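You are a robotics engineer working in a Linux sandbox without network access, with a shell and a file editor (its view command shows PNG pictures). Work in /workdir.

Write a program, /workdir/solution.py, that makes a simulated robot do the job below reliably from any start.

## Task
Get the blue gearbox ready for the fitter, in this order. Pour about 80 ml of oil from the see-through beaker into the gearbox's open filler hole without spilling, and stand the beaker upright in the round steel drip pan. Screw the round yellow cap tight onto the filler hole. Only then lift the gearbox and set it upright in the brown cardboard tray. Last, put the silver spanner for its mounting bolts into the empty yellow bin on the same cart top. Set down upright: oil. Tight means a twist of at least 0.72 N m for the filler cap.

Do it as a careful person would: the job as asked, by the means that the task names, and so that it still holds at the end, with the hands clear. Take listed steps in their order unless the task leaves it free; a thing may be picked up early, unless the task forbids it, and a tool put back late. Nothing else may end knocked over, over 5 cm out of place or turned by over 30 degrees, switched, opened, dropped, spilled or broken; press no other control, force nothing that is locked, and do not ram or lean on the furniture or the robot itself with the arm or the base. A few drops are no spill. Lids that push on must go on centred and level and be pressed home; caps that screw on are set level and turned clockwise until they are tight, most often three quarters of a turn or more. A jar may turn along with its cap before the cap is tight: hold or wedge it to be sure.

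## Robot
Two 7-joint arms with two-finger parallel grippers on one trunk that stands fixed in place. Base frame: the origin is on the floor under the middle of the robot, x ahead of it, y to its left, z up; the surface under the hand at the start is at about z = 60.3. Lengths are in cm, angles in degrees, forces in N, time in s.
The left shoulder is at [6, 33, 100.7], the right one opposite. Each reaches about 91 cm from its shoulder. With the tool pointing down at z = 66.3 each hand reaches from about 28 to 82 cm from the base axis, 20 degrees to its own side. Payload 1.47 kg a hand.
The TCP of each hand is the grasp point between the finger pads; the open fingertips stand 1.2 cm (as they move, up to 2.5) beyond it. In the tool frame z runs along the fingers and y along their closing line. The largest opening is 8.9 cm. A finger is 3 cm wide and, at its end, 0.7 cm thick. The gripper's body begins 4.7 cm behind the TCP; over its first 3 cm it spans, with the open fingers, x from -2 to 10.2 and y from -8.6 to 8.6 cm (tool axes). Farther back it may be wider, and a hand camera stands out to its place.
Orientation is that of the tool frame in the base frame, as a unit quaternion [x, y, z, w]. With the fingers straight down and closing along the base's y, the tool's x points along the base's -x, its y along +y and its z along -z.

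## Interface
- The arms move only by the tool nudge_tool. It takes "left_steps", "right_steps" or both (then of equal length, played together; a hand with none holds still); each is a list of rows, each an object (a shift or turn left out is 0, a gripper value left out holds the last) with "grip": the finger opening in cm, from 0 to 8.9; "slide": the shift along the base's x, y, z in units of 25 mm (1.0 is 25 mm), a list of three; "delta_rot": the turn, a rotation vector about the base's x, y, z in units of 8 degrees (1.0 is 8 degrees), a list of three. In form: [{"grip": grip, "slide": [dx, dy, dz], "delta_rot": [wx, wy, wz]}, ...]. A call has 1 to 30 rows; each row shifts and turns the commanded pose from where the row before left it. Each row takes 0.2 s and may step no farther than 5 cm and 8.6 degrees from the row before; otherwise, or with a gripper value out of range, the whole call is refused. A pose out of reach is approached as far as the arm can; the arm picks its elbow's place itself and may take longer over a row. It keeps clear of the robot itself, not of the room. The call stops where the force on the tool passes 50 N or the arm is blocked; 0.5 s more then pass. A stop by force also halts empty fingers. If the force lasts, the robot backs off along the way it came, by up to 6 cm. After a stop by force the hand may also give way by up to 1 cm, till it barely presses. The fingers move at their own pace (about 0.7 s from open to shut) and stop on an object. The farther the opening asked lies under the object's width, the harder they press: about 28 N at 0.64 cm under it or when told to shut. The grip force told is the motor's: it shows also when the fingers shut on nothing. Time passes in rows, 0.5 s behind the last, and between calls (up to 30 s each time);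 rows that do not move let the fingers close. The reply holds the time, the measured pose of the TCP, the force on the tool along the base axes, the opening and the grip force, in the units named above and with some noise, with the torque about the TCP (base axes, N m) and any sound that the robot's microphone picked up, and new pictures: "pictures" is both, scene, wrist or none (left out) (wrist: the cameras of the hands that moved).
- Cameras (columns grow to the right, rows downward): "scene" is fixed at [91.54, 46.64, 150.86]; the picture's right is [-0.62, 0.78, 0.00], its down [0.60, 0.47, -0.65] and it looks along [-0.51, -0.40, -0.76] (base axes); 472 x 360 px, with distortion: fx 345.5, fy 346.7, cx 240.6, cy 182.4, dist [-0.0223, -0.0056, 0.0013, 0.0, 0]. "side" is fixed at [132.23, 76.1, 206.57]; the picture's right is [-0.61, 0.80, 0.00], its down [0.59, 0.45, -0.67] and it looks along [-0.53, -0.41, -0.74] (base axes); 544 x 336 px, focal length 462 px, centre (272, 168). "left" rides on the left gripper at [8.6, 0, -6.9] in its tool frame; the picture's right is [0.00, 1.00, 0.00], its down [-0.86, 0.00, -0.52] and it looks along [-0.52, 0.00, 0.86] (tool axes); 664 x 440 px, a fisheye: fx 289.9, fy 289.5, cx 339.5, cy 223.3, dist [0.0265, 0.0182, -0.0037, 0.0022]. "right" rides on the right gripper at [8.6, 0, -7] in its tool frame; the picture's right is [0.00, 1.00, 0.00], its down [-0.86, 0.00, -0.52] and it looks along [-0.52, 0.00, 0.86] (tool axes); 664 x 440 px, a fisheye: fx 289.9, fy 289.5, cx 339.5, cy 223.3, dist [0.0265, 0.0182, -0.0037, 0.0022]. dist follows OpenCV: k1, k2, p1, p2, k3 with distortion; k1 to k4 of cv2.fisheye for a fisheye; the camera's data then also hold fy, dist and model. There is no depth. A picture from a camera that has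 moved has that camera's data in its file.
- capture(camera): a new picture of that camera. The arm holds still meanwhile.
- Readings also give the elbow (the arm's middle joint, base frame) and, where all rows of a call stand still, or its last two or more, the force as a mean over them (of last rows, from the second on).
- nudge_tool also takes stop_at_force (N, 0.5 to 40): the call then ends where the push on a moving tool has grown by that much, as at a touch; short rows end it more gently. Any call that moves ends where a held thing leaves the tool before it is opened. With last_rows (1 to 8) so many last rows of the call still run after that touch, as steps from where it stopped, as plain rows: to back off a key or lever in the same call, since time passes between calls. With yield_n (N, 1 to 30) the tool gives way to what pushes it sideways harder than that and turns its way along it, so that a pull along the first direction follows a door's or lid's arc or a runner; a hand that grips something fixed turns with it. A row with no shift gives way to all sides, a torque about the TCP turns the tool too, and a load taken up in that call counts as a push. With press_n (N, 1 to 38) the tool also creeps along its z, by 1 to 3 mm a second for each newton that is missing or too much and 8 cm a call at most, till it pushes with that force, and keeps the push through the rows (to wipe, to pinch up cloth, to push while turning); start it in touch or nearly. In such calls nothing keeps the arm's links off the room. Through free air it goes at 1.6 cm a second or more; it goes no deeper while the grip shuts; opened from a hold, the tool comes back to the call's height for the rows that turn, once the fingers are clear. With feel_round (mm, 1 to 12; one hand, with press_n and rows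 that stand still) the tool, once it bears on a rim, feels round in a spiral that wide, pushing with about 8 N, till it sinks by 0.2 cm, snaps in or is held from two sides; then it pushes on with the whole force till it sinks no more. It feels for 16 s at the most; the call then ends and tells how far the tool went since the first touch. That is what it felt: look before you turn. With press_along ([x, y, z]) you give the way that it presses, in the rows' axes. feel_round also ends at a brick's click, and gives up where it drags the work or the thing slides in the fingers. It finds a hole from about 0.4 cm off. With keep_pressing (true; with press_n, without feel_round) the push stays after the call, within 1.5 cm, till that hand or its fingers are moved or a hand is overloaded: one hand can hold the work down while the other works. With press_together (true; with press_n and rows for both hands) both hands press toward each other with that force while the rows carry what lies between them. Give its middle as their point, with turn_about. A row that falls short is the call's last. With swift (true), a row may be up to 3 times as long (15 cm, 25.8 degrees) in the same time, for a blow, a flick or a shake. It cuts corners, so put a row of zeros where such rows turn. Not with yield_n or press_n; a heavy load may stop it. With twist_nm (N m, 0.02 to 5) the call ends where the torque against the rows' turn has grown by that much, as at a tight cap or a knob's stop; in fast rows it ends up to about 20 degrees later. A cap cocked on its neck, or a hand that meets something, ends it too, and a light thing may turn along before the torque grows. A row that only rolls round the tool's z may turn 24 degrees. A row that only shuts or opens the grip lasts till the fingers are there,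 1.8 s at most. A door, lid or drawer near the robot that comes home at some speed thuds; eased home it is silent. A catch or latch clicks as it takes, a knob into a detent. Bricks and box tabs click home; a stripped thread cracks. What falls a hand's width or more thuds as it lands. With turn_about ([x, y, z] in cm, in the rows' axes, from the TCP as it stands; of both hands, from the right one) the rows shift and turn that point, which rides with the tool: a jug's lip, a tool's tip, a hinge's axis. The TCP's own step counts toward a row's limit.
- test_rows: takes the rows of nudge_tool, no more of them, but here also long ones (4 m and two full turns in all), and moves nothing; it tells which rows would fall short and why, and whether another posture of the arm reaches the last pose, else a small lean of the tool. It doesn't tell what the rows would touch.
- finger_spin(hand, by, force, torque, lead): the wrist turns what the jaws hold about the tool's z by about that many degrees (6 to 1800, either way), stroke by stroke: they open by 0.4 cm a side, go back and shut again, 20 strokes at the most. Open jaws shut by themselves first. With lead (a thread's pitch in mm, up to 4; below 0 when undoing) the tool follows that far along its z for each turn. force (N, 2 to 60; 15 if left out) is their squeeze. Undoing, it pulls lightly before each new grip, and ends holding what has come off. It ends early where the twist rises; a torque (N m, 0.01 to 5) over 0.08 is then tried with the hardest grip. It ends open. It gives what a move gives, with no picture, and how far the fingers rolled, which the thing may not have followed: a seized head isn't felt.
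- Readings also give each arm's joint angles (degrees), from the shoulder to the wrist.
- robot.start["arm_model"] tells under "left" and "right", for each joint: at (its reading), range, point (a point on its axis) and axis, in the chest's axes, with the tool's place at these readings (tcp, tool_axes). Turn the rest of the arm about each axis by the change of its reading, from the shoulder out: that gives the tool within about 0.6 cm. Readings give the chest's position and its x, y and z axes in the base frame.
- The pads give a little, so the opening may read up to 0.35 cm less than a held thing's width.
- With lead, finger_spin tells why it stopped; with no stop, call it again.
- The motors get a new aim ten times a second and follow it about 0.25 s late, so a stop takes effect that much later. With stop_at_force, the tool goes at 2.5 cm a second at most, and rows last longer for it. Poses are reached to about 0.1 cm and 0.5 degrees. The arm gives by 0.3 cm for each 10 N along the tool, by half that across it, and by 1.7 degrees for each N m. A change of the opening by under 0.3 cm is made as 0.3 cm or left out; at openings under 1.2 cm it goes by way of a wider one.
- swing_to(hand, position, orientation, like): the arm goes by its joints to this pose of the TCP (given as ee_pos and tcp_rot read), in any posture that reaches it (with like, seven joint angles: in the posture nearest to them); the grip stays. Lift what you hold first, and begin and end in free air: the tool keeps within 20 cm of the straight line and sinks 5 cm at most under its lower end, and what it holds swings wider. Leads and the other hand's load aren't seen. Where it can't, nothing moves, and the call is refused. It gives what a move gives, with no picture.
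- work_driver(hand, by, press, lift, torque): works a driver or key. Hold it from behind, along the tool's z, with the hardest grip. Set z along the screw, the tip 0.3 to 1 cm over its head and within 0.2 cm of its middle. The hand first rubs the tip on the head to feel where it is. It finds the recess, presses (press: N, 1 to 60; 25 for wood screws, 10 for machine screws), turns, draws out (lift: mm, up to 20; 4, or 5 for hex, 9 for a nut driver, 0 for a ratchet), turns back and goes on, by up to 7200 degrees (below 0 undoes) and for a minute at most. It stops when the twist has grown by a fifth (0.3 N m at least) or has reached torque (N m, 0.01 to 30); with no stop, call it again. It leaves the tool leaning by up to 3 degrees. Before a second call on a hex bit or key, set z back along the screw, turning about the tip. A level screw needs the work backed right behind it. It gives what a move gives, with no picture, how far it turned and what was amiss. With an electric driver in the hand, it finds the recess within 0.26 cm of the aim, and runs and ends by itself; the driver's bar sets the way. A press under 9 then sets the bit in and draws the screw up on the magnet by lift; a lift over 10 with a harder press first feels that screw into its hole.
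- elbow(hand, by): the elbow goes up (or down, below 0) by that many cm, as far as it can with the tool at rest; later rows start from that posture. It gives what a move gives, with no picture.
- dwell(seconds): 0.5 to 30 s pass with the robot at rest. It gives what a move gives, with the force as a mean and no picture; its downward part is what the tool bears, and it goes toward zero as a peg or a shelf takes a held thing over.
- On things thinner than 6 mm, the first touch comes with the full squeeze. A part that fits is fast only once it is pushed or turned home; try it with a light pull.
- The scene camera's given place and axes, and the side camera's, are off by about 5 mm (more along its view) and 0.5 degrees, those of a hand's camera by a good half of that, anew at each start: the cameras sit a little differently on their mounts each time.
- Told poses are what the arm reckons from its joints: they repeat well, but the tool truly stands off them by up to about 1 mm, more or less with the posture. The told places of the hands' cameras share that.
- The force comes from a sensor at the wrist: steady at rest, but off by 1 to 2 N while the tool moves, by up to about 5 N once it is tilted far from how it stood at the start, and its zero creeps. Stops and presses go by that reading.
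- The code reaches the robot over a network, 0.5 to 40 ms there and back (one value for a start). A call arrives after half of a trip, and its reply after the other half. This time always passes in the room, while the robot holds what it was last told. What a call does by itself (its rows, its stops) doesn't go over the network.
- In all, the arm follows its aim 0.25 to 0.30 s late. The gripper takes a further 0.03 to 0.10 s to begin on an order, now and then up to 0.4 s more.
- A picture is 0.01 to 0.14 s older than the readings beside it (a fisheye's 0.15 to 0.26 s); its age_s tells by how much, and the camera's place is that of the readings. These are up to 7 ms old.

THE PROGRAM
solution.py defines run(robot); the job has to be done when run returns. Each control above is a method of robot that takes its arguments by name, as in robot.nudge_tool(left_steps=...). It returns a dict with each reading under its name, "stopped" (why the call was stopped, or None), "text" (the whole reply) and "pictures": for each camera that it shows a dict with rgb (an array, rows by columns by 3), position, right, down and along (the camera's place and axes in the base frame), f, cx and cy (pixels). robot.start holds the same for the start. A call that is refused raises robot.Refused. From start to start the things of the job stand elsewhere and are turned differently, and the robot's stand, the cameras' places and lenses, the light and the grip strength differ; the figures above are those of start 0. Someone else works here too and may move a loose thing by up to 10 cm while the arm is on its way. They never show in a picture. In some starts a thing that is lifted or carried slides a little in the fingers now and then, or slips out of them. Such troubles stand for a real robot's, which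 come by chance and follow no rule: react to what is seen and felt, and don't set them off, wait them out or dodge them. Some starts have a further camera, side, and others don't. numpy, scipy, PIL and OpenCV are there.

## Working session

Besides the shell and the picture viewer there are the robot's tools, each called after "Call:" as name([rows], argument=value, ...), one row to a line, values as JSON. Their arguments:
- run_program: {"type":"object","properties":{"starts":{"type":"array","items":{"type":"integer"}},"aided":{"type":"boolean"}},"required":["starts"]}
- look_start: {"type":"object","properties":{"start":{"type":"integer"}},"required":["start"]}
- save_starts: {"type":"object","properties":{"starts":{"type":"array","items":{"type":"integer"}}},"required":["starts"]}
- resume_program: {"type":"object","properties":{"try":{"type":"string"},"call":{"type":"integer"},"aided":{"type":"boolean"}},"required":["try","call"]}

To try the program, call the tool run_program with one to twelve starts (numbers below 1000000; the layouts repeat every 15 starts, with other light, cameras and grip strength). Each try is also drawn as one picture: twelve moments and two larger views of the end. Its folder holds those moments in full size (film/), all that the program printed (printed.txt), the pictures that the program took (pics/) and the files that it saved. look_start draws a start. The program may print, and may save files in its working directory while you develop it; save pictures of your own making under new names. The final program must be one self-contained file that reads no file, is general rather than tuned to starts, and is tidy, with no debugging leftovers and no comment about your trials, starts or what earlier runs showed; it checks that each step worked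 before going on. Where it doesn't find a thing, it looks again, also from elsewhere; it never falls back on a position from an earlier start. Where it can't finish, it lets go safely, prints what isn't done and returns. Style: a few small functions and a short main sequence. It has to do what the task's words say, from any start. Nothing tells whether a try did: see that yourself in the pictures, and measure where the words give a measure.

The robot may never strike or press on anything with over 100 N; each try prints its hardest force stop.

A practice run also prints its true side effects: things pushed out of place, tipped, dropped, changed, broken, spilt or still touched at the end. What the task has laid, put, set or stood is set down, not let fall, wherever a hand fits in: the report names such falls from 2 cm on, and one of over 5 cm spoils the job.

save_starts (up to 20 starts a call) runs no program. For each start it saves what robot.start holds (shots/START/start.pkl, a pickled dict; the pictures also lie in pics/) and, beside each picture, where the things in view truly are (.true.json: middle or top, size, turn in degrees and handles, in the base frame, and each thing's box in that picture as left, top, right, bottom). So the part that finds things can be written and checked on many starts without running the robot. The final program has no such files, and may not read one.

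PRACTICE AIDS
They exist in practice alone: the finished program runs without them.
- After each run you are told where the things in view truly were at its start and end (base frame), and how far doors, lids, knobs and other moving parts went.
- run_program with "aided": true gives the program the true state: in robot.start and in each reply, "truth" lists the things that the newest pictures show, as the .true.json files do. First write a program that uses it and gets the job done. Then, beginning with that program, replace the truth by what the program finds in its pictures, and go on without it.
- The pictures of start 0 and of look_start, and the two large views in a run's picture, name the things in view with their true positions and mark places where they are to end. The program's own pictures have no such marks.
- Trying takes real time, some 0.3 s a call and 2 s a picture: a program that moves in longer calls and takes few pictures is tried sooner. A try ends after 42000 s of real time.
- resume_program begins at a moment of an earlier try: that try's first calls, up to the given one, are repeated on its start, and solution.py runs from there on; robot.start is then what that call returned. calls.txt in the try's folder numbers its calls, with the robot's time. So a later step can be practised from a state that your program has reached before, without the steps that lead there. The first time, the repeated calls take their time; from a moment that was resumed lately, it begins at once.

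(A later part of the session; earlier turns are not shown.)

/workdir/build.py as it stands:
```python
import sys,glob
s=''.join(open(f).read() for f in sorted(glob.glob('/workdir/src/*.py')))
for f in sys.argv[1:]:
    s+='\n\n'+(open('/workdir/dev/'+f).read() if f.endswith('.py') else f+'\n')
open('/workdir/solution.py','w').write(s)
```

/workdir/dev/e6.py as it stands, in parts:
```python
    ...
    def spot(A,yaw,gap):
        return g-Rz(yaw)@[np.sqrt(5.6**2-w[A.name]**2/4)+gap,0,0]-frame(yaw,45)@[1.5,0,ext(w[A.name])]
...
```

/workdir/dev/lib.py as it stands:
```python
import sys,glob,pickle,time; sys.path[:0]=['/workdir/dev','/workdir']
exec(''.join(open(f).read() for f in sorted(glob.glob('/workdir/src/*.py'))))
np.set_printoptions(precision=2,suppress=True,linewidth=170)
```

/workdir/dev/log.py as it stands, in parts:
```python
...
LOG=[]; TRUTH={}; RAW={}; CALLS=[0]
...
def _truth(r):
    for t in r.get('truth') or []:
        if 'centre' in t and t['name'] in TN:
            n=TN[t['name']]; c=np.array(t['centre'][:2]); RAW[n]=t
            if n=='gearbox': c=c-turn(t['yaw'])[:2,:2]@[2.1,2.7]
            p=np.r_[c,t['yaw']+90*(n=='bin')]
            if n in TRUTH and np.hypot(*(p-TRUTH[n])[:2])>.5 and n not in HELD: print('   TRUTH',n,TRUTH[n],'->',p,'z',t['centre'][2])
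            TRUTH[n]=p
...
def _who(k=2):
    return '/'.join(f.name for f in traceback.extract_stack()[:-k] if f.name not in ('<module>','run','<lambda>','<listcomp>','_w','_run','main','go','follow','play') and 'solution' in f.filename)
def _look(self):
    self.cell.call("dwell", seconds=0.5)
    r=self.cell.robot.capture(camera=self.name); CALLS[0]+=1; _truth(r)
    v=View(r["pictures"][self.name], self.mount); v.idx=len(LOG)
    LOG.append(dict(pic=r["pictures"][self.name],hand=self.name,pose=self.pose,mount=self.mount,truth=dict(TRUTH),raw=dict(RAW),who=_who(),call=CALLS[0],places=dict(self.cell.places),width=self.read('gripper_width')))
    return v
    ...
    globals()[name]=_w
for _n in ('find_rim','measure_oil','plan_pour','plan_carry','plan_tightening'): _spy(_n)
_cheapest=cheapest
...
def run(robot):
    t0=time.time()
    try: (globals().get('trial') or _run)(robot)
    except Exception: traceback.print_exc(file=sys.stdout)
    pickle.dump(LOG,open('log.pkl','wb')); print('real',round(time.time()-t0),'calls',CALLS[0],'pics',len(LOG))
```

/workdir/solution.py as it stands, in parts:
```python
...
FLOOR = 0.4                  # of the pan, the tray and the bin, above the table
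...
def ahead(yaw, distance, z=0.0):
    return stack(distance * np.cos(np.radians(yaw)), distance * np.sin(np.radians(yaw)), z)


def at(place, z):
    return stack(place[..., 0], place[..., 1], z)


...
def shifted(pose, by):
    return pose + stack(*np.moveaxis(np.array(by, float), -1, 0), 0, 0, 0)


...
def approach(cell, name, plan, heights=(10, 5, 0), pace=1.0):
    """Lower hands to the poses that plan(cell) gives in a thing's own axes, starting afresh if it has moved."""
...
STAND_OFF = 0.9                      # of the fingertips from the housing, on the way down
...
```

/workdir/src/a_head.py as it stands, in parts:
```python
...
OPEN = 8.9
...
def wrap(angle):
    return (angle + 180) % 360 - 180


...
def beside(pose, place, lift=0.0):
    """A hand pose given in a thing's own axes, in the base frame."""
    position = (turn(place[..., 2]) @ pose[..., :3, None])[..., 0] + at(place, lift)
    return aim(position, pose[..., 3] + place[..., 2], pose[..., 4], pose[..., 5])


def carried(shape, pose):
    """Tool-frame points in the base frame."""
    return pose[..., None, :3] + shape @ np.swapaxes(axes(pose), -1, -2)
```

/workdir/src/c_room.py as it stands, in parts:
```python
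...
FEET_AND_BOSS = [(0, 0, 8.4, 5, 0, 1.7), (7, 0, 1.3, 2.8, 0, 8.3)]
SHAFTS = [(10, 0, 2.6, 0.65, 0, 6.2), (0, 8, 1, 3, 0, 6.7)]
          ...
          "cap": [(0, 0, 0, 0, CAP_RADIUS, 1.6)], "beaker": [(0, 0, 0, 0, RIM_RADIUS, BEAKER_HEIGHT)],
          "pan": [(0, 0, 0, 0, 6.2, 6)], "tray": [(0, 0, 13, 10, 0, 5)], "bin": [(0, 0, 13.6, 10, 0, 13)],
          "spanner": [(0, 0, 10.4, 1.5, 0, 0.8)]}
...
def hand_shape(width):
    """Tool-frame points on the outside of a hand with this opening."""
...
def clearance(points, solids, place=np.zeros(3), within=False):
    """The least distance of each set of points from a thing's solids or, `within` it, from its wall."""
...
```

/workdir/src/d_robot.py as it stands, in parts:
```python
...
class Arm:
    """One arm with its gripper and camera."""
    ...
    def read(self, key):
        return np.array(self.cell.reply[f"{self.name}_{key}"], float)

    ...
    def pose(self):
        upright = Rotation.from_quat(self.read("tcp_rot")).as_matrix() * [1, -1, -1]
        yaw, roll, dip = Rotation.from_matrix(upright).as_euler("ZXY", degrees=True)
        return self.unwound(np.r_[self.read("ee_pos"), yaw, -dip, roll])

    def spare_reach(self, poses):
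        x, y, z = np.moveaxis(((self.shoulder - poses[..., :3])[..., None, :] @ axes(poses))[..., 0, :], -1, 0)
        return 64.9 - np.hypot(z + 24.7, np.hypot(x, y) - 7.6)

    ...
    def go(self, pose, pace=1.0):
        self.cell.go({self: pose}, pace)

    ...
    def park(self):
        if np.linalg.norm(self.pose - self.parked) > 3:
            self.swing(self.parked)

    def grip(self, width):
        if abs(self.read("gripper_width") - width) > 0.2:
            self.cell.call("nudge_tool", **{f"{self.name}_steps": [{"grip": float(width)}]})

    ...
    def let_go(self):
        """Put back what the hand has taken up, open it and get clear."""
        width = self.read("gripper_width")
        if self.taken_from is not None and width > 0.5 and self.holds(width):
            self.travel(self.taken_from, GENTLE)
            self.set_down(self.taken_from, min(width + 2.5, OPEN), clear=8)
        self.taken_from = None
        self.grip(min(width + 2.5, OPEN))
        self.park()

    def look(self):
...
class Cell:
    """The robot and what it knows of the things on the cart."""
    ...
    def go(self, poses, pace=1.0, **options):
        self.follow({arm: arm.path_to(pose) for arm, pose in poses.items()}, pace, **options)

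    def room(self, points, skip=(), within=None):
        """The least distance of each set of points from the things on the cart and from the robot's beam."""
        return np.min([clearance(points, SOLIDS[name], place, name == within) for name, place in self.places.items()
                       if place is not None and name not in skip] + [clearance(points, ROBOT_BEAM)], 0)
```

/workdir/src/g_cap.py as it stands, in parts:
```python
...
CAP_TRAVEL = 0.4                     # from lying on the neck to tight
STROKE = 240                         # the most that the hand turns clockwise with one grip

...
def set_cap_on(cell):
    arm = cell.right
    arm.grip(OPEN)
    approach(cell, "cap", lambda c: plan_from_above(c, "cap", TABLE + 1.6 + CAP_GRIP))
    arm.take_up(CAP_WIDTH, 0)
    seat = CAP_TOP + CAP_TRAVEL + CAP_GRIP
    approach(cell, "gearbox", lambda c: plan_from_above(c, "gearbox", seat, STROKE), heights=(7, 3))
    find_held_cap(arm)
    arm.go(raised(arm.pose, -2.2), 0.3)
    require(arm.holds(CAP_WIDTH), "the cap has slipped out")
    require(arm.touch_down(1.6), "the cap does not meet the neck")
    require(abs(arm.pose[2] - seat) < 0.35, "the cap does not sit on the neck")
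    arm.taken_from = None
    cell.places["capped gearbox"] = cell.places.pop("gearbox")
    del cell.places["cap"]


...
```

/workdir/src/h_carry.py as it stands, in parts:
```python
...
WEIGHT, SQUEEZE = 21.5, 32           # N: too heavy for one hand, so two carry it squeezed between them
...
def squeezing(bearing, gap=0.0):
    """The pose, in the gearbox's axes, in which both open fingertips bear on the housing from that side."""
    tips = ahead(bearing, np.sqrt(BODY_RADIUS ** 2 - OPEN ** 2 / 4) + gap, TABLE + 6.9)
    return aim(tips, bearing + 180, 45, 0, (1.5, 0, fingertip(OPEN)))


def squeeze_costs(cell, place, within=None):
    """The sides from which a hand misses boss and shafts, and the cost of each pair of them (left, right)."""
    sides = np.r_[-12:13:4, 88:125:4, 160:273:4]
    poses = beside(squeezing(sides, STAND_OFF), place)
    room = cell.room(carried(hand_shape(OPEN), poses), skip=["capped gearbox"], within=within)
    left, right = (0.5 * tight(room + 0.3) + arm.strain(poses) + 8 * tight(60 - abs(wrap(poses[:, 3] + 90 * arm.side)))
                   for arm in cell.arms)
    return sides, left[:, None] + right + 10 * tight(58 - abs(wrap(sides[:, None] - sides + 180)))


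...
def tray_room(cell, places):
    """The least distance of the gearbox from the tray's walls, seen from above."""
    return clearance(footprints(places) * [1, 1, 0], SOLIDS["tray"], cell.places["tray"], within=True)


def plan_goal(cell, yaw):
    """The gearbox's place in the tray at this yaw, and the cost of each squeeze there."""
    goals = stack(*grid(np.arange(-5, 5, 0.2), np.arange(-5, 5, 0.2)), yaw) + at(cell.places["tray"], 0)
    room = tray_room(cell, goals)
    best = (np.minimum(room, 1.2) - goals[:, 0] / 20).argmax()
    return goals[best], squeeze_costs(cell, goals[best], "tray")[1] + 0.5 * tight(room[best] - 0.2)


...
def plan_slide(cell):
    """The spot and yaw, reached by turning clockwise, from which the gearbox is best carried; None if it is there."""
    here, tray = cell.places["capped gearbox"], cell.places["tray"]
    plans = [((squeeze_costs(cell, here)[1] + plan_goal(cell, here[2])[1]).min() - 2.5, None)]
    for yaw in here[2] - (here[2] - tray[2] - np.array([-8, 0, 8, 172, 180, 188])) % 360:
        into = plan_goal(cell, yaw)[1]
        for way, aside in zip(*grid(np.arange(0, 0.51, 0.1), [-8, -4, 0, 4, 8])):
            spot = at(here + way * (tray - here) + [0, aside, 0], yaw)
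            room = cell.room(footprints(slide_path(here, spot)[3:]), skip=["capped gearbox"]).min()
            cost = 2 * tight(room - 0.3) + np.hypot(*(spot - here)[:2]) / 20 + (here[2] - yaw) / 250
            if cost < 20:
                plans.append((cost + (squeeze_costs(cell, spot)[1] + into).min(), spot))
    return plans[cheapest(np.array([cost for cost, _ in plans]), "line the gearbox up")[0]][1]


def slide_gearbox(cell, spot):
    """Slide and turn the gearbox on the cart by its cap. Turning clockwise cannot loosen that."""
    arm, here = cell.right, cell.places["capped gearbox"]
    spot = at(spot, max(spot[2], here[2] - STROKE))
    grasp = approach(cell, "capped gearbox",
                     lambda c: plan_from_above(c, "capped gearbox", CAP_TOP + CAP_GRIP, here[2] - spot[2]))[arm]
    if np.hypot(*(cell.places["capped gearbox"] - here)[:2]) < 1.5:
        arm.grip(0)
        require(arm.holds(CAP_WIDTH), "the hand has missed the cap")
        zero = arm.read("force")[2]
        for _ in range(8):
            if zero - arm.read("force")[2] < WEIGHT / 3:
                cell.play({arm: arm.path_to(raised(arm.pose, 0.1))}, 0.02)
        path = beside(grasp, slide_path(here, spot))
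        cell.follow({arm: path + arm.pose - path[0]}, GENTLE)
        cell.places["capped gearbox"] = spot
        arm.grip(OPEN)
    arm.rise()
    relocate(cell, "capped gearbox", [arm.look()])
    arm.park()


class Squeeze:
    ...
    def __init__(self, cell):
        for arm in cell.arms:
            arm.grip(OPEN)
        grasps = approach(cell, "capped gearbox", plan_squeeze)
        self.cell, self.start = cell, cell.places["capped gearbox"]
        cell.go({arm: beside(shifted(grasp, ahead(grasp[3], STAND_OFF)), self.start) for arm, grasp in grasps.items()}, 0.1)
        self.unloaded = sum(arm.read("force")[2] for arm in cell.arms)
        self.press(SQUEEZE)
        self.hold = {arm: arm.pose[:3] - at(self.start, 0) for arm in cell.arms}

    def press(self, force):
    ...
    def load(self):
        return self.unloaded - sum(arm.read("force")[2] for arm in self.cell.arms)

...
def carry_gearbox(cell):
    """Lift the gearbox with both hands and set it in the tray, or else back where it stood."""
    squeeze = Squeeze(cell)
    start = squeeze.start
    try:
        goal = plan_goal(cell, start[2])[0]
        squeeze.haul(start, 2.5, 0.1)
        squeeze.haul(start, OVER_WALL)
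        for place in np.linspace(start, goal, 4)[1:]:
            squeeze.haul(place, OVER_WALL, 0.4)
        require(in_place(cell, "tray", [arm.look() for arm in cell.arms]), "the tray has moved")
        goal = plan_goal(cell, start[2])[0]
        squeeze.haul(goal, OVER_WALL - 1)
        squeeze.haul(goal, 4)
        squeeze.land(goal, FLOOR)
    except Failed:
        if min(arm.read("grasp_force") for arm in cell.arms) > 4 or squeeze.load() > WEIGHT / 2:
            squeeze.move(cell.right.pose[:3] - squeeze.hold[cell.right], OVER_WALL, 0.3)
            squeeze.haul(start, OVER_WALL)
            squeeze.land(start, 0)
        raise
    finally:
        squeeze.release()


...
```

```bash
cd /workdir; cat > dev/t_sq.py <<'EOF'
exec(open('/workdir/dev/lib.py').read())
T=pickle.load(open('/workdir/dev/truths.pkl','rb'))
class R: start={'chest position':[0,0,100.7]}
np.set_printoptions(precision=1)
for n in (5,6,12,2,10):
    t=T[n]; c=Cell(R); c.places={k:np.array(v) for k,v in t.items()}; c.places['bin'][2]+=90
    c.places['beaker']=c.places['pan']; c.places['capped gearbox']=c.places.pop('gearbox'); del c.places['cap']
    print(n,c.places['tray'],c.places['bin'])
    for yaw in c.places['tray'][2]+np.array([-12,-8,0,8,12,168,172,180,188,192]):
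        g,cost=plan_goal(c,yaw); sides=squeeze_costs(c,g)[0]; i,j=np.unravel_index(cost.argmin(),cost.shape)
        o=[]
        for a,s in zip(c.arms,(sides[i],sides[j])):
            p=beside(squeezing(s,STAND_OFF),g); o+=[s,wrap(p[3]),a.spare_reach(p),c.room(carried(hand_shape(OPEN),p),skip=['capped gearbox'],within='tray')]
        print('  ',g,'%.1f %.1f'%(cost.min(),tray_room(c,g)),np.array(o))
# which sides are clear of boss and shafts
s=np.arange(0,360,2); print(dict(zip(s.tolist(),np.round(clearance(carried(hand_shape(OPEN),squeezing(s)),FEET_AND_BOSS+SHAFTS),1).tolist())))
EOF
python3 dev/t_sq.py
```

```text
5 [76.1  2.1 66. ] [70.4 32.7  0. ]
   [76.9 -0.7 54. ] 2002.5 1.0 [  12.  -114.   -10.5    1.5  188.    62.     7.7    2. ]
   [77.3 -0.5 58. ] 2002.4 1.1 [  12.  -110.    -9.3    1.7  180.    58.     8.1    2.2]
   [77.1 -1.3 66. ] 2002.3 1.2 [  12.  -102.    -6.1    2.7  176.    62.     7.6    1.6]
   [77.3 -0.5 74. ] 2002.3 1.1 [  8.  -98.   -4.6   3.2 164.   58.    8.1   2.2]
   [76.9 -0.7 78. ] 2002.4 1.0 [  4.  -98.   -4.2   3.2 164.   62.    7.7   2. ]
   [ 74.7   3.5 234. ] 5.5 1.0 [220.  -86.    2.9  -0.1  12.   66.    7.7   1.6]
   [ 74.9   4.7 238. ] 9.2 1.1 [236.  -66.    9.3  -0.2  12.   70.    6.2   1.7]
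   [ 74.3   4.1 246. ] 8.9 1.2 [220.  -74.    7.5  -0.2   8.   74.    5.8   2. ]
   [ 74.9   4.7 254. ] 9.1 1.1 [220.  -66.    9.3  -0.2   0.   74.    5.1   2.3]
   [ 74.7   3.5 258. ] 5.4 1.0 [196.  -86.    2.9  -0.1  -4.   74.    5.6   2.6]
6 [ 81.1   1.2 179. ] [ 80.   30.3 -84. ]
   [ 81.7   3.  167. ] 4010.2 0.9 [ 228.  -145.   -25.9   -0.2   88.    75.    -1.1    2.4]
   [ 82.1   3.4 171. ] 4017.0 1.1 [ 220.  -149.   -27.5   -0.2   88.    79.    -2.8    2.9]
   [ 82.3   3.6 179. ] 4020.9 1.3 [ 212.  -149.   -27.6   -0.2   88.    87.    -5.8    3.2]
   [ 82.1   3.4 187. ] 4501.6 1.1 [268.  -85.   -3.9  -2.6  88.   95.   -8.5   3.1]
   [ 81.7   3.  191. ] 4501.8 0.9 [268.  -81.   -2.1  -2.3  88.   99.   -9.6   2.6]
   [ 78.9  -0.6 347. ] 505.1 1.0 [124.  -69.    3.8  -1.7 268.   75.    2.2   0. ]
   [ 78.7  -1.  351. ] 507.8 1.0 [124.  -65.    4.9  -1.1 268.   79.    1.2  -0.1]
   [ 78.5  -1.2 359. ] 10.3 1.3 [124.  -57.    6.8   1.  256.   75.    2.7  -0.2]
   [ 78.7  -1.  367. ] 8.4 1.0 [116.  -57.    6.7   0.8 252.   79.    1.2  -0.1]
   [ 78.9  -0.6 371. ] 6.0 1.0 [112.  -57.    6.6   0.6 244.   75.    2.2   0. ]
12 [ 82. -13. -90.] [80.4 23.   0. ]
   [  80.2  -12.4 -102. ] 13.0 0.9 [228.  -54.    1.8  -0.2  -4.   74.    2.4   0.4]
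   [ 79.8 -12.  -98. ] 12.0 1.1 [220.  -58.    1.7  -0.2  -8.   74.    2.7   0.4]
   [ 79.6 -11.8 -90. ] 12.3 1.3 [216.  -54.    2.5  -0.2 -12.   78.    1.5   0.4]
   [ 79.8 -12.  -82. ] 2009.3 1.1 [212.  -50.    2.7  -0.2   8.  106.   -9.5   3.2]
   [ 80.2 -12.4 -78. ] 2009.6 0.9 [212.  -46.    2.5  -0.2   8.  110.  -11.4   3.1]
   [ 83.8 -15.2  78. ] 2003.1 0.9 [ 12.  -90.  -11.2   1.6 160.   58.    4.    1.1]
   [ 84.2 -15.2  82. ] 2003.3 1.1 [ 12.  -86.  -10.2   1.7 160.   62.    2.4   1.2]
   [ 84.4 -15.6  90. ] 2005.1 1.3 [ -12.  -102.   -16.3    0.4  124.    34.     8.2    0.9]
   [ 84.2 -15.2  98. ] 2003.6 1.1 [-12.  -94.  -13.    0.8 124.   42.    7.2   1.1]
   [ 83.8 -14.8 102. ] 2003.3 0.9 [-12.  -90.  -11.1   1.6 124.   46.    6.8   1.4]
2 [ 76.  -10.1  84. ] [78.7 22.4 91. ]
   [ 77.6 -12.5  72. ] 2002.5 1.0 [ 12.  -96.   -6.8   1.6 176.   68.    6.9   1.7]
   [ 78.  -11.5  76. ] 2002.4 1.1 [ 12.  -92.   -5.4   1.5 172.   68.    6.5   2.3]
   [ 78.2 -12.9  84. ] 2002.4 1.2 [  8.  -88.   -4.7   1.9 164.   68.    6.3   1.4]
   [ 78.  -11.5  92. ] 2002.4 1.1 [ -4.  -92.   -5.4   1.5 160.   72.    5.2   2.5]
   [ 77.6 -12.5  96. ] 13.2 1.0 [ 12.  -72.    0.7   2.6 160.   76.    4.2   2. ]
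   [ 74.4  -7.7 252. ] 9.3 1.0 [224.  -64.    7.   -0.2  12.   84.    4.3   1.6]
   [ 74.   -8.7 256. ] 9.1 1.1 [220.  -64.    7.   -0.2   8.   84.    4.7   1.3]
   [ 73.6  -8.7 264. ] 9.1 1.2 [208.  -68.    6.5  -0.2   0.   84.    5.1   0.9]
   [ 74.   -8.7 272. ] 9.1 1.1 [204.  -64.    7.   -0.2  -8.   84.    4.7   1.3]
   [ 74.4  -7.7 276. ] 9.3 1.0 [200.  -64.    7.   -0.2 -12.   84.    4.3   1.6]
10 [  74.1  -22.3 -176. ] [ 75.4  17.3 258. ]
   [  74.5  -20.5 -188. ] 2003.0 0.9 [272.  -96.   -6.8   0.4  88.   80.    5.1   2.3]
   [  74.9  -20.1 -184. ] 2003.2 1.1 [272.  -92.   -5.6   0.3  88.   84.    3.2   2.8]
   [  75.1  -19.9 -176. ] 4002.2 1.2 [268.  -88.   -4.4   0.4  88.   92.   -0.1   3.2]
   [  74.9  -20.1 -168. ] 4002.3 1.1 [264.  -84.   -3.2   0.4  88.  100.   -3.    3.1]
   [  74.5  -20.5 -164. ] 4002.5 0.9 [260.  -84.   -3.    0.5  88.  104.   -4.2   2.5]
   [ 72.1 -24.3  -8. ] 6.0 1.0 [124.  -64.    1.2   2.1 272.   84.    5.1   0.3]
   [ 73.3 -24.5  -4. ] 16.3 1.1 [124.  -60.    0.7   2.2 272.   88.    2.4   0.3]
   [ 71.7 -24.9   4. ] 5.3 1.3 [124.  -52.    2.2   1.  268.   92.    2.3   0.3]
   [ 73.3 -24.5  12. ] 6.5 1.1 [120.  -48.    1.4   2.1 256.   88.    2.4   0.3]
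   [ 72.1 -24.3  16. ] 4.9 1.0 [108.  -56.    2.    1.6 252.   88.    3.6   0.4]
{0: 1.7, 2: 1.4, 4: 1.2, 6: 0.9, 8: 0.6, 10: 0.4, 12: 0.1, 14: -0.2, 16: -0.3, 18: -0.4, 20: -0.7, 22: -0.9, 24: -1.0, 26: -1.2, 28: -1.2, 30: -1.3, 32: -1.3, 34: -1.3, 36: -1.3, 38: -1.2, 40: -1.2, 42: -1.3, 44: -1.3, 46: -1.3, 48: -1.3, 50: -1.2, 52: -1.2, 54: -1.1, 56: -1.0, 58: -1.0, 60: -1.0, 62: -0.9, 64: -0.9, 66: -0.8, 68: -0.8, 70: -0.8, 72: -0.8, 74: -0.6, 76: -0.4, 78: -0.2, 80: 0.0, 82: 0.1, 84: 0.2, 86: 0.4, 88: 0.6, 90: 0.8, 92: 1.0, 94: 1.2, 96: 1.4, 98: 1.6, 100: 1.8, 102: 1.9, 104: 1.6, 106: 1.3, 108: 1.1, 110: 0.8, 112: 0.5, 114: 0.2, 116: -0.1, 118: -0.4, 120: -0.4, 122: -0.4, 124: -0.4, 126: -0.6, 128: -0.9, 130: -0.9, 132: -0.8, 134: -0.9, 136: -0.9, 138: -0.8, 140: -0.9, 142: -0.7, 144: -0.5, 146: -0.2, 148: 0.0, 150: 0.2, 152: 0.2, 154: 0.2, 156: 0.2, 158: 0.3, 160: 0.4, 162: 0.6, 164: 0.8, 166: 1.0, 168: 1.2, 170: 1.4, 172: 1.6, 174: 1.8, 176: 2.0, 178: 2.2, 180: 2.4, 182: 2.5, 184: 2.7, 186: 2.9, 188: 3.1, 190: 3.1, 192: 3.1, 194: 3.1, 196: 3.1, 198: 3.1, 200: 3.1, 202: 3.1, 204: 3.1, 206: 3.1, 208: 3.1, 210: 3.1, 212: 3.1, 214: 3.1, 216: 3.1, 218: 3.1, 220: 3.1, 222: 3.1, 224: 3.1, 226: 3.1, 228: 3.1, 230: 3.1, 232: 3.1, 234: 3.1, 236: 3.1, 238: 3.1, 240: 3.1, 242: 3.1, 244: 3.1, 246: 3.1, 248: 3.1, 250: 2.9, 252: 2.7, 254: 2.5, 256: 2.3, 258: 2.1, 260: 1.8, 262: 1.6, 264: 1.4, 266: 1.2, 268: 1.0, 270: 0.8, 272: 0.6, 274: 0.4, 276: 0.2, 278: 0.1, 280: 0.0, 282: -0.2, 284: -0.4, 286: -0.6, 288: -0.8, 290: -0.8, 292: -0.8, 294: -0.8, 296: -0.9, 298: -0.9, 300: -1.0, 302: -1.0, 304: -1.0, 306: -1.1, 308: -1.2, 310: -1.2, 312: -1.3, 314: -1.3, 316: -1.3, 318: -1.3, 320: -1.2, 322: -1.2, 324: -1.3, 326: -1.3, 328: -1.3, 330: -1.3, 332: -1.2, 334: -1.2, 336: -1.0, 338: -0.9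, 340: -0.7, 342: -0.4, 344: -0.3, 346: -0.2, 348: 0.1, 350: 0.4, 352: 0.6, 354: 0.9, 356: 1.2, 358: 1.4}
```

```bash
cd /workdir; python3 - <<'EOF'
def sub(path, old, new, count=1):
    s=open(path).read(); assert old in s, (path, old[:60]); open(path,'w').write(s.replace(old,new,count))
sub('src/h_carry.py','TABLE + 6.9)','TABLE + 7.1)')
sub('src/c_room.py','"tray": [(0, 0, 13, 10, 0, 5)]','"tray": [(0, 0, 13, 10, 0, 4.9)]')
sub('src/h_carry.py','''    sides = np.r_[-12:13:4, 88:125:4, 160:273:4]
    poses = beside(squeezing(sides, STAND_OFF), place)''','''    sides = np.r_[-9:10:3, 88:113:3, 160:275:3]
    poses = beside(squeezing(sides, STAND_OFF), place, FLOOR if within else 0)''')
sub('src/h_carry.py','(np.minimum(room, 1.2) - goals[:, 0] / 20)','(np.minimum(room, 1.2) - np.hypot(*goals[:, :2].T) / 20)')
sub('src/h_carry.py','[-8, 0, 8, 172, 180, 188]','[-11, 0, 11, 169, 180, 191]')
sub('src/g_cap.py','STROKE = 240 ','STROKE = 280 ')
sub('src/h_carry.py','''        cell.go({arm: beside(shifted(grasp, ahead(grasp[3], STAND_OFF)), self.start) for arm, grasp in grasps.items()}, 0.1)
''','''        poses = {arm: beside(shifted(grasp, ahead(grasp[3], STAND_OFF)), self.start) for arm, grasp in grasps.items()}
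        cell.go(poses, 0.1)
''')
sub('src/h_carry.py','''        self.hold = {arm: arm.pose[:3] - at(self.start, 0) for arm in cell.arms}
''','''        self.hold = {arm: at(pose[:2] - self.start[:2], arm.pose[2]) for arm, pose in poses.items()}
''')
sub('src/h_carry.py','''        if min(arm.read("grasp_force") for arm in cell.arms) > 4 or squeeze.load() > WEIGHT / 2:''',
'''        if min(np.hypot(*arm.read("force")[:2]) for arm in cell.arms) > SQUEEZE / 2:''')
sub('src/d_robot.py','''        """Put back what the hand has taken up, open it and get clear."""''','''        """Put back what the hand has taken up, and open it."""''')
sub('src/d_robot.py','''        self.grip(min(width + 2.5, OPEN))
        self.park()
''','''        self.grip(min(width + 2.5, OPEN))
''')
sub('src/j_main.py','''    for arm in cell.arms:
        try:
            arm.let_go()
        except Failed as failure:
            print(f"The {arm.name} hand cannot get clear: {failure}")
''','''    for action in (Arm.let_go, Arm.rise, Arm.park):
        for arm in cell.arms:
            try:
                action(arm)
            except Failed as failure:
                print(f"The {arm.name} hand cannot get clear: {failure}")
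''')

s=open('dev/log.py').read()
s=s.replace("print(","say(")
s=s.replace("LOG=[];","_F=open('log.txt','w')\ndef say(*a): _F.write(' '.join(map(str,a))+'\\n'); _F.flush()\n_print=print\ndef print(*a,**k): _print(*a,**k); say('>>>',*a)\nLOG=[];")
s=s.replace("('find_rim','measure_oil','plan_pour','plan_carry','plan_tightening')","('find_rim','measure_oil','plan_pour','plan_slide','plan_squeeze','plan_tightening','find_held_cap')")
s=s.replace("r=self.cell.robot.capture(camera=self.name); CALLS[0]+=1; _truth(r)","r=self.cell.robot.capture(camera=self.name); CALLS[0]+=1; _truth(r)")
s=s.replace("'<module>','run',","'<module>','run','attempt','<genexpr>','<dictcomp>',")
s=s.replace("    pickle.dump(LOG,open('log.pkl','wb')); say(","    pickle.dump(LOG,open('log.pkl','wb')); print(")
s=s.replace("except Exception: traceback.print_exc(file=sys.stdout)","except Exception: print(traceback.format_exc()[-700:])")
s+='''
_fo=fit_outline
def fit_outline(*a,**k):
    o=_fo(*a,**k); w=_who(1)
    if 'refine' not in w: say('  FIT',w,o)
    return o
'''
open('dev/log.py','w').write(s)
EOF
grep -n "traceback.print\|say(" dev/log.py | head -20; export OMP_NUM_THREADS=1; python3 dev/t_plan.py carry & python3 dev/t_plan.py cap | cut -c1-40 > /tmp/o.txt; wait; cat /tmp/o.txt; python3 build.py log.py; python3 -m pyflakes solution.py
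```

```text
4:def say(*a): _F.write(' '.join(map(str,a))+'\n'); _F.flush()
6:def print(*a,**k): _print(*a,**k); say('>>>',*a)
15:            if n in TRUTH and np.hypot(*(p-TRUTH[n])[:2])>.5 and n not in HELD: say('   TRUTH',n,TRUTH[n],'->',p,'z',t['centre'][2])
35:    say(f'  FIND {name} {_who(1)} v{views[-1].idx} z{LOG[views[-1].idx]["pose"][2]:.0f} {_err(name,p)} sure {s:.2f} ({time.process_time()-t:.1f}s)'); return p,s
38:    if not _depth[0]: say(f'  REFINE {name} {_who(1)} v{views[-1].idx} z{LOG[views[-1].idx]["pose"][2]:.0f} {_err(name,p)} share {s:.2f}')
48:    say(s.replace(', ',' '))
50:    if tail or r['stopped']: say('   NOTE',r['stopped'],'|',' '.join(tail)[:500])
55:        o=f(*a,**k); say('  ',name.upper(),{x.name:p for x,p in o.items()} if isinstance(o,dict) else o); return o
59:def cheapest(c,w): say(f'   cost {c.min():.1f} {w}'); return _cheapest(c,w)
70:    if 'refine' not in w: say('  FIT',w,o)
0 1.3 [5.4, 1.6, 4.1] [  30.   -6. -124.] [67.  2. 85.] [  37.   -8. -275.] None goal [  69.   -0. -275.] 1.2 [  9. -86.   8.  37.] [-173.   92.    6.   40.]
1 1.1 [5.4, 2.2, 4.7] [ 45.  -5. 175.] [73. -2. 76.] [45. -5. 87.] None goal [74. -5. 87.] 1.0 [  9. -84.   3.  32.] [169.  76.   7.  38.]
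2 0.7 [3.5, 6.0] [ 36. -12. -82.] [ 76. -10.  84.] None goal [ 74.  -9. -82.] 0.9 [-161.  -63.    7.   39.] [-9. 89.  3. 42.]
3 0.4 [1.6, 4.1] [36.  3. -1.] [ 65.   3. 180.] None goal [62.  0. -1.] 1.2 [ 88. -93.  12.  40.] [-89.  90.  13.  40.]
4 1.5 [5.4, 1.6, 4.1] [ 27.  -6. -18.] [ 73.  -8. -90.] [ 41.  -7. -90.] None goal [ 71.  -5. -90.] 1.3 [-173.  -83.    6.   36.] [ 0. 90.  6. 37.]
5 1.0 [7.1, 2.4, 4.9] [50. -4. 80.] [76.  2. 66.] [  50.    4. -103.] None goal [  75.    4. -103.] 1.0 [-149.  -72.    8.   35.] [ 0. 77.  5. 30.]
6 1.2 [8.8, 5.0, 7.5] [ 49.  -7. 165.] [ 81.   1. 179.] [ 49. -15.  10.] None goal [79. -1. 10.] 0.9 [112. -58.   6.  29.] [-116.   74.    3.   36.]
7 1.4 [7.0, 2.7, 5.2] [  35.   -4. -170.] [ 77. -12. 103.] [  44.  -10. -448.] None goal [  75.  -11. -448.] 1.0 [-164.  -72.    4.   35.] [-9. 83.  4. 38.]
8 1.5 [5.6, 2.8, 5.3] [ 40. -20. -47.] [ 78.  -8. -90.] [ 40. -20. -90.] None goal [ 76.  -5. -90.] 1.3 [-164.  -74.    4.   30.] [-9. 81.  4. 40.]
9 0.8 [6.3, 1.6, 4.1] [  46.   -4. -177.] [ 67. -15. -87.] [  46.    4. -267.] None goal [  70.  -16. -267.] 1.2 [  9. -78.   5.  36.] [169.  82.   9.  32.]
10 1.2 [7.5, 4.3, 6.8] [ 38. -11.  56.] [  74.  -22. -176.] [ 41. -12.   4.] None goal [ 72. -25.   4.] 1.3 [112. -64.   1.  36.] [-98.  86.   5.  39.]
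11 1.4 [5.0, 1.8, 4.3] [ 36. -16.   2.] [ 72.  -9. -99.] [ 39. -15. -88.] None goal [ 71.  -7. -88.] 1.0 [-176.  -84.    5.   32.] [-3. 89.  6. 39.]
12 1.5 [9.4, 5.6, 8.1] [ 42. -22. 179.] [ 82. -13. -90.] [  42.  -22. -101.] None goal [  80.  -11. -101.] 0.9 [-137.  -58.    2.   28.] [-3. 76.  2. 39.]
13 1.3 [6.5, 2.3, 4.8] [  34.   -4. -112.] [77.  6.  0.] [  42.   -6. -360.] None goal [  74.    4. -360.] 1.3 [100. -80.   6.  36.] [-101.   79.    5.   40.]
14 1.9 [6.6, 5.1, 2.2, 4.7] [  36.   -9. -127.] [76.  2. 93.] [  44.  -11. -447.] [  44.  -11. -447.] None goal [  74.    4. -447.] 1.2 [-176.  -83.    5.   31.] [-9. 84.  3. 37.]
0 0.3 [0.4, 1.3, 2.2] 10.0 310.0 {'right
1 0.2 [0.5, 1.0, 1.9] 350.0 0.0 {'right'
2 0.2 [0.5, 1.2, 1.7] 0.0 260.0 {'right'
3 0.2 [0.7, 1.0, 4.9] 90.0 190.0 {'left'
4 0.2 [0.5, 1.3, 2.1] 350.0 210.0 {'left
5 0.2 [0.6, 1.2, 2.2] 310.0 90.0 {'left'
6 0.2 [0.6, 1.2, 1.8] 30.0 10.0 {'right'
7 0.2 [0.6, 1.3, 2.0] 20.0 350.0 {'right
8 0.2 [0.6, 1.1, 2.2] 350.0 210.0 {'left
9 0.2 [0.6, 1.2, 2.0] 350.0 350.0 {'righ
10 0.2 [0.5, 1.1, 1.8] 10.0 120.0 {'left
11 0.2 [0.6, 1.2, 2.3] 0.0 170.0 {'left'
12 0.2 [0.6, 1.1, 2.3] 350.0 340.0 {'rig
13 0.2 [0.4, 1.2, 2.4] 10.0 300.0 {'righ
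14 0.2 [0.5, 1.3, 2.2] 50.0 310.0 {'righ
python3.13: No module named pyflakes
```

```bash
cd /workdir; python3 - <<'EOF'
def sub(path, old, new, count=1):
    s=open(path).read(); assert old in s, (path, old[:60]); open(path,'w').write(s.replace(old,new,count))
sub('src/g_cap.py','''    arm = cell.right
    arm.grip(OPEN)
    approach(cell, "cap"''','''    arm = cell.right
    approach(cell, "cap"''')
sub('src/g_cap.py','''    arm = cell.right
    if "cap" in cell.places:''','''    arm = cell.right
    arm.grip(OPEN)
    if "cap" in cell.places:''')
sub('src/h_carry.py','''    spot = at(spot, max(spot[2], here[2] - STROKE))
''','''    spot = at(spot, max(spot[2], here[2] - STROKE))
    arm.grip(OPEN)
''')
EOF
python3 build.py log.py; python3 -c "
import ast,builtins
src=open('solution.py').read(); t=ast.parse(src)
names={n.id for n in ast.walk(t) if isinstance(n,ast.Name) and isinstance(n.ctx,ast.Load)}
defs={n.id for n in ast.walk(t) if isinstance(n,ast.Name) and not isinstance(n.ctx,ast.Load)}|{n.name for n in ast.walk(t) if isinstance(n,(ast.FunctionDef,ast.ClassDef,ast.ExceptHandler))}|{a.arg for a in ast.walk(t) if isinstance(a,ast.arg)}|{(a.asname or a.name) for a in ast.walk(t) if isinstance(a,ast.alias)}
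print(names-defs-set(dir(builtins)))"
```

```text
set()
```

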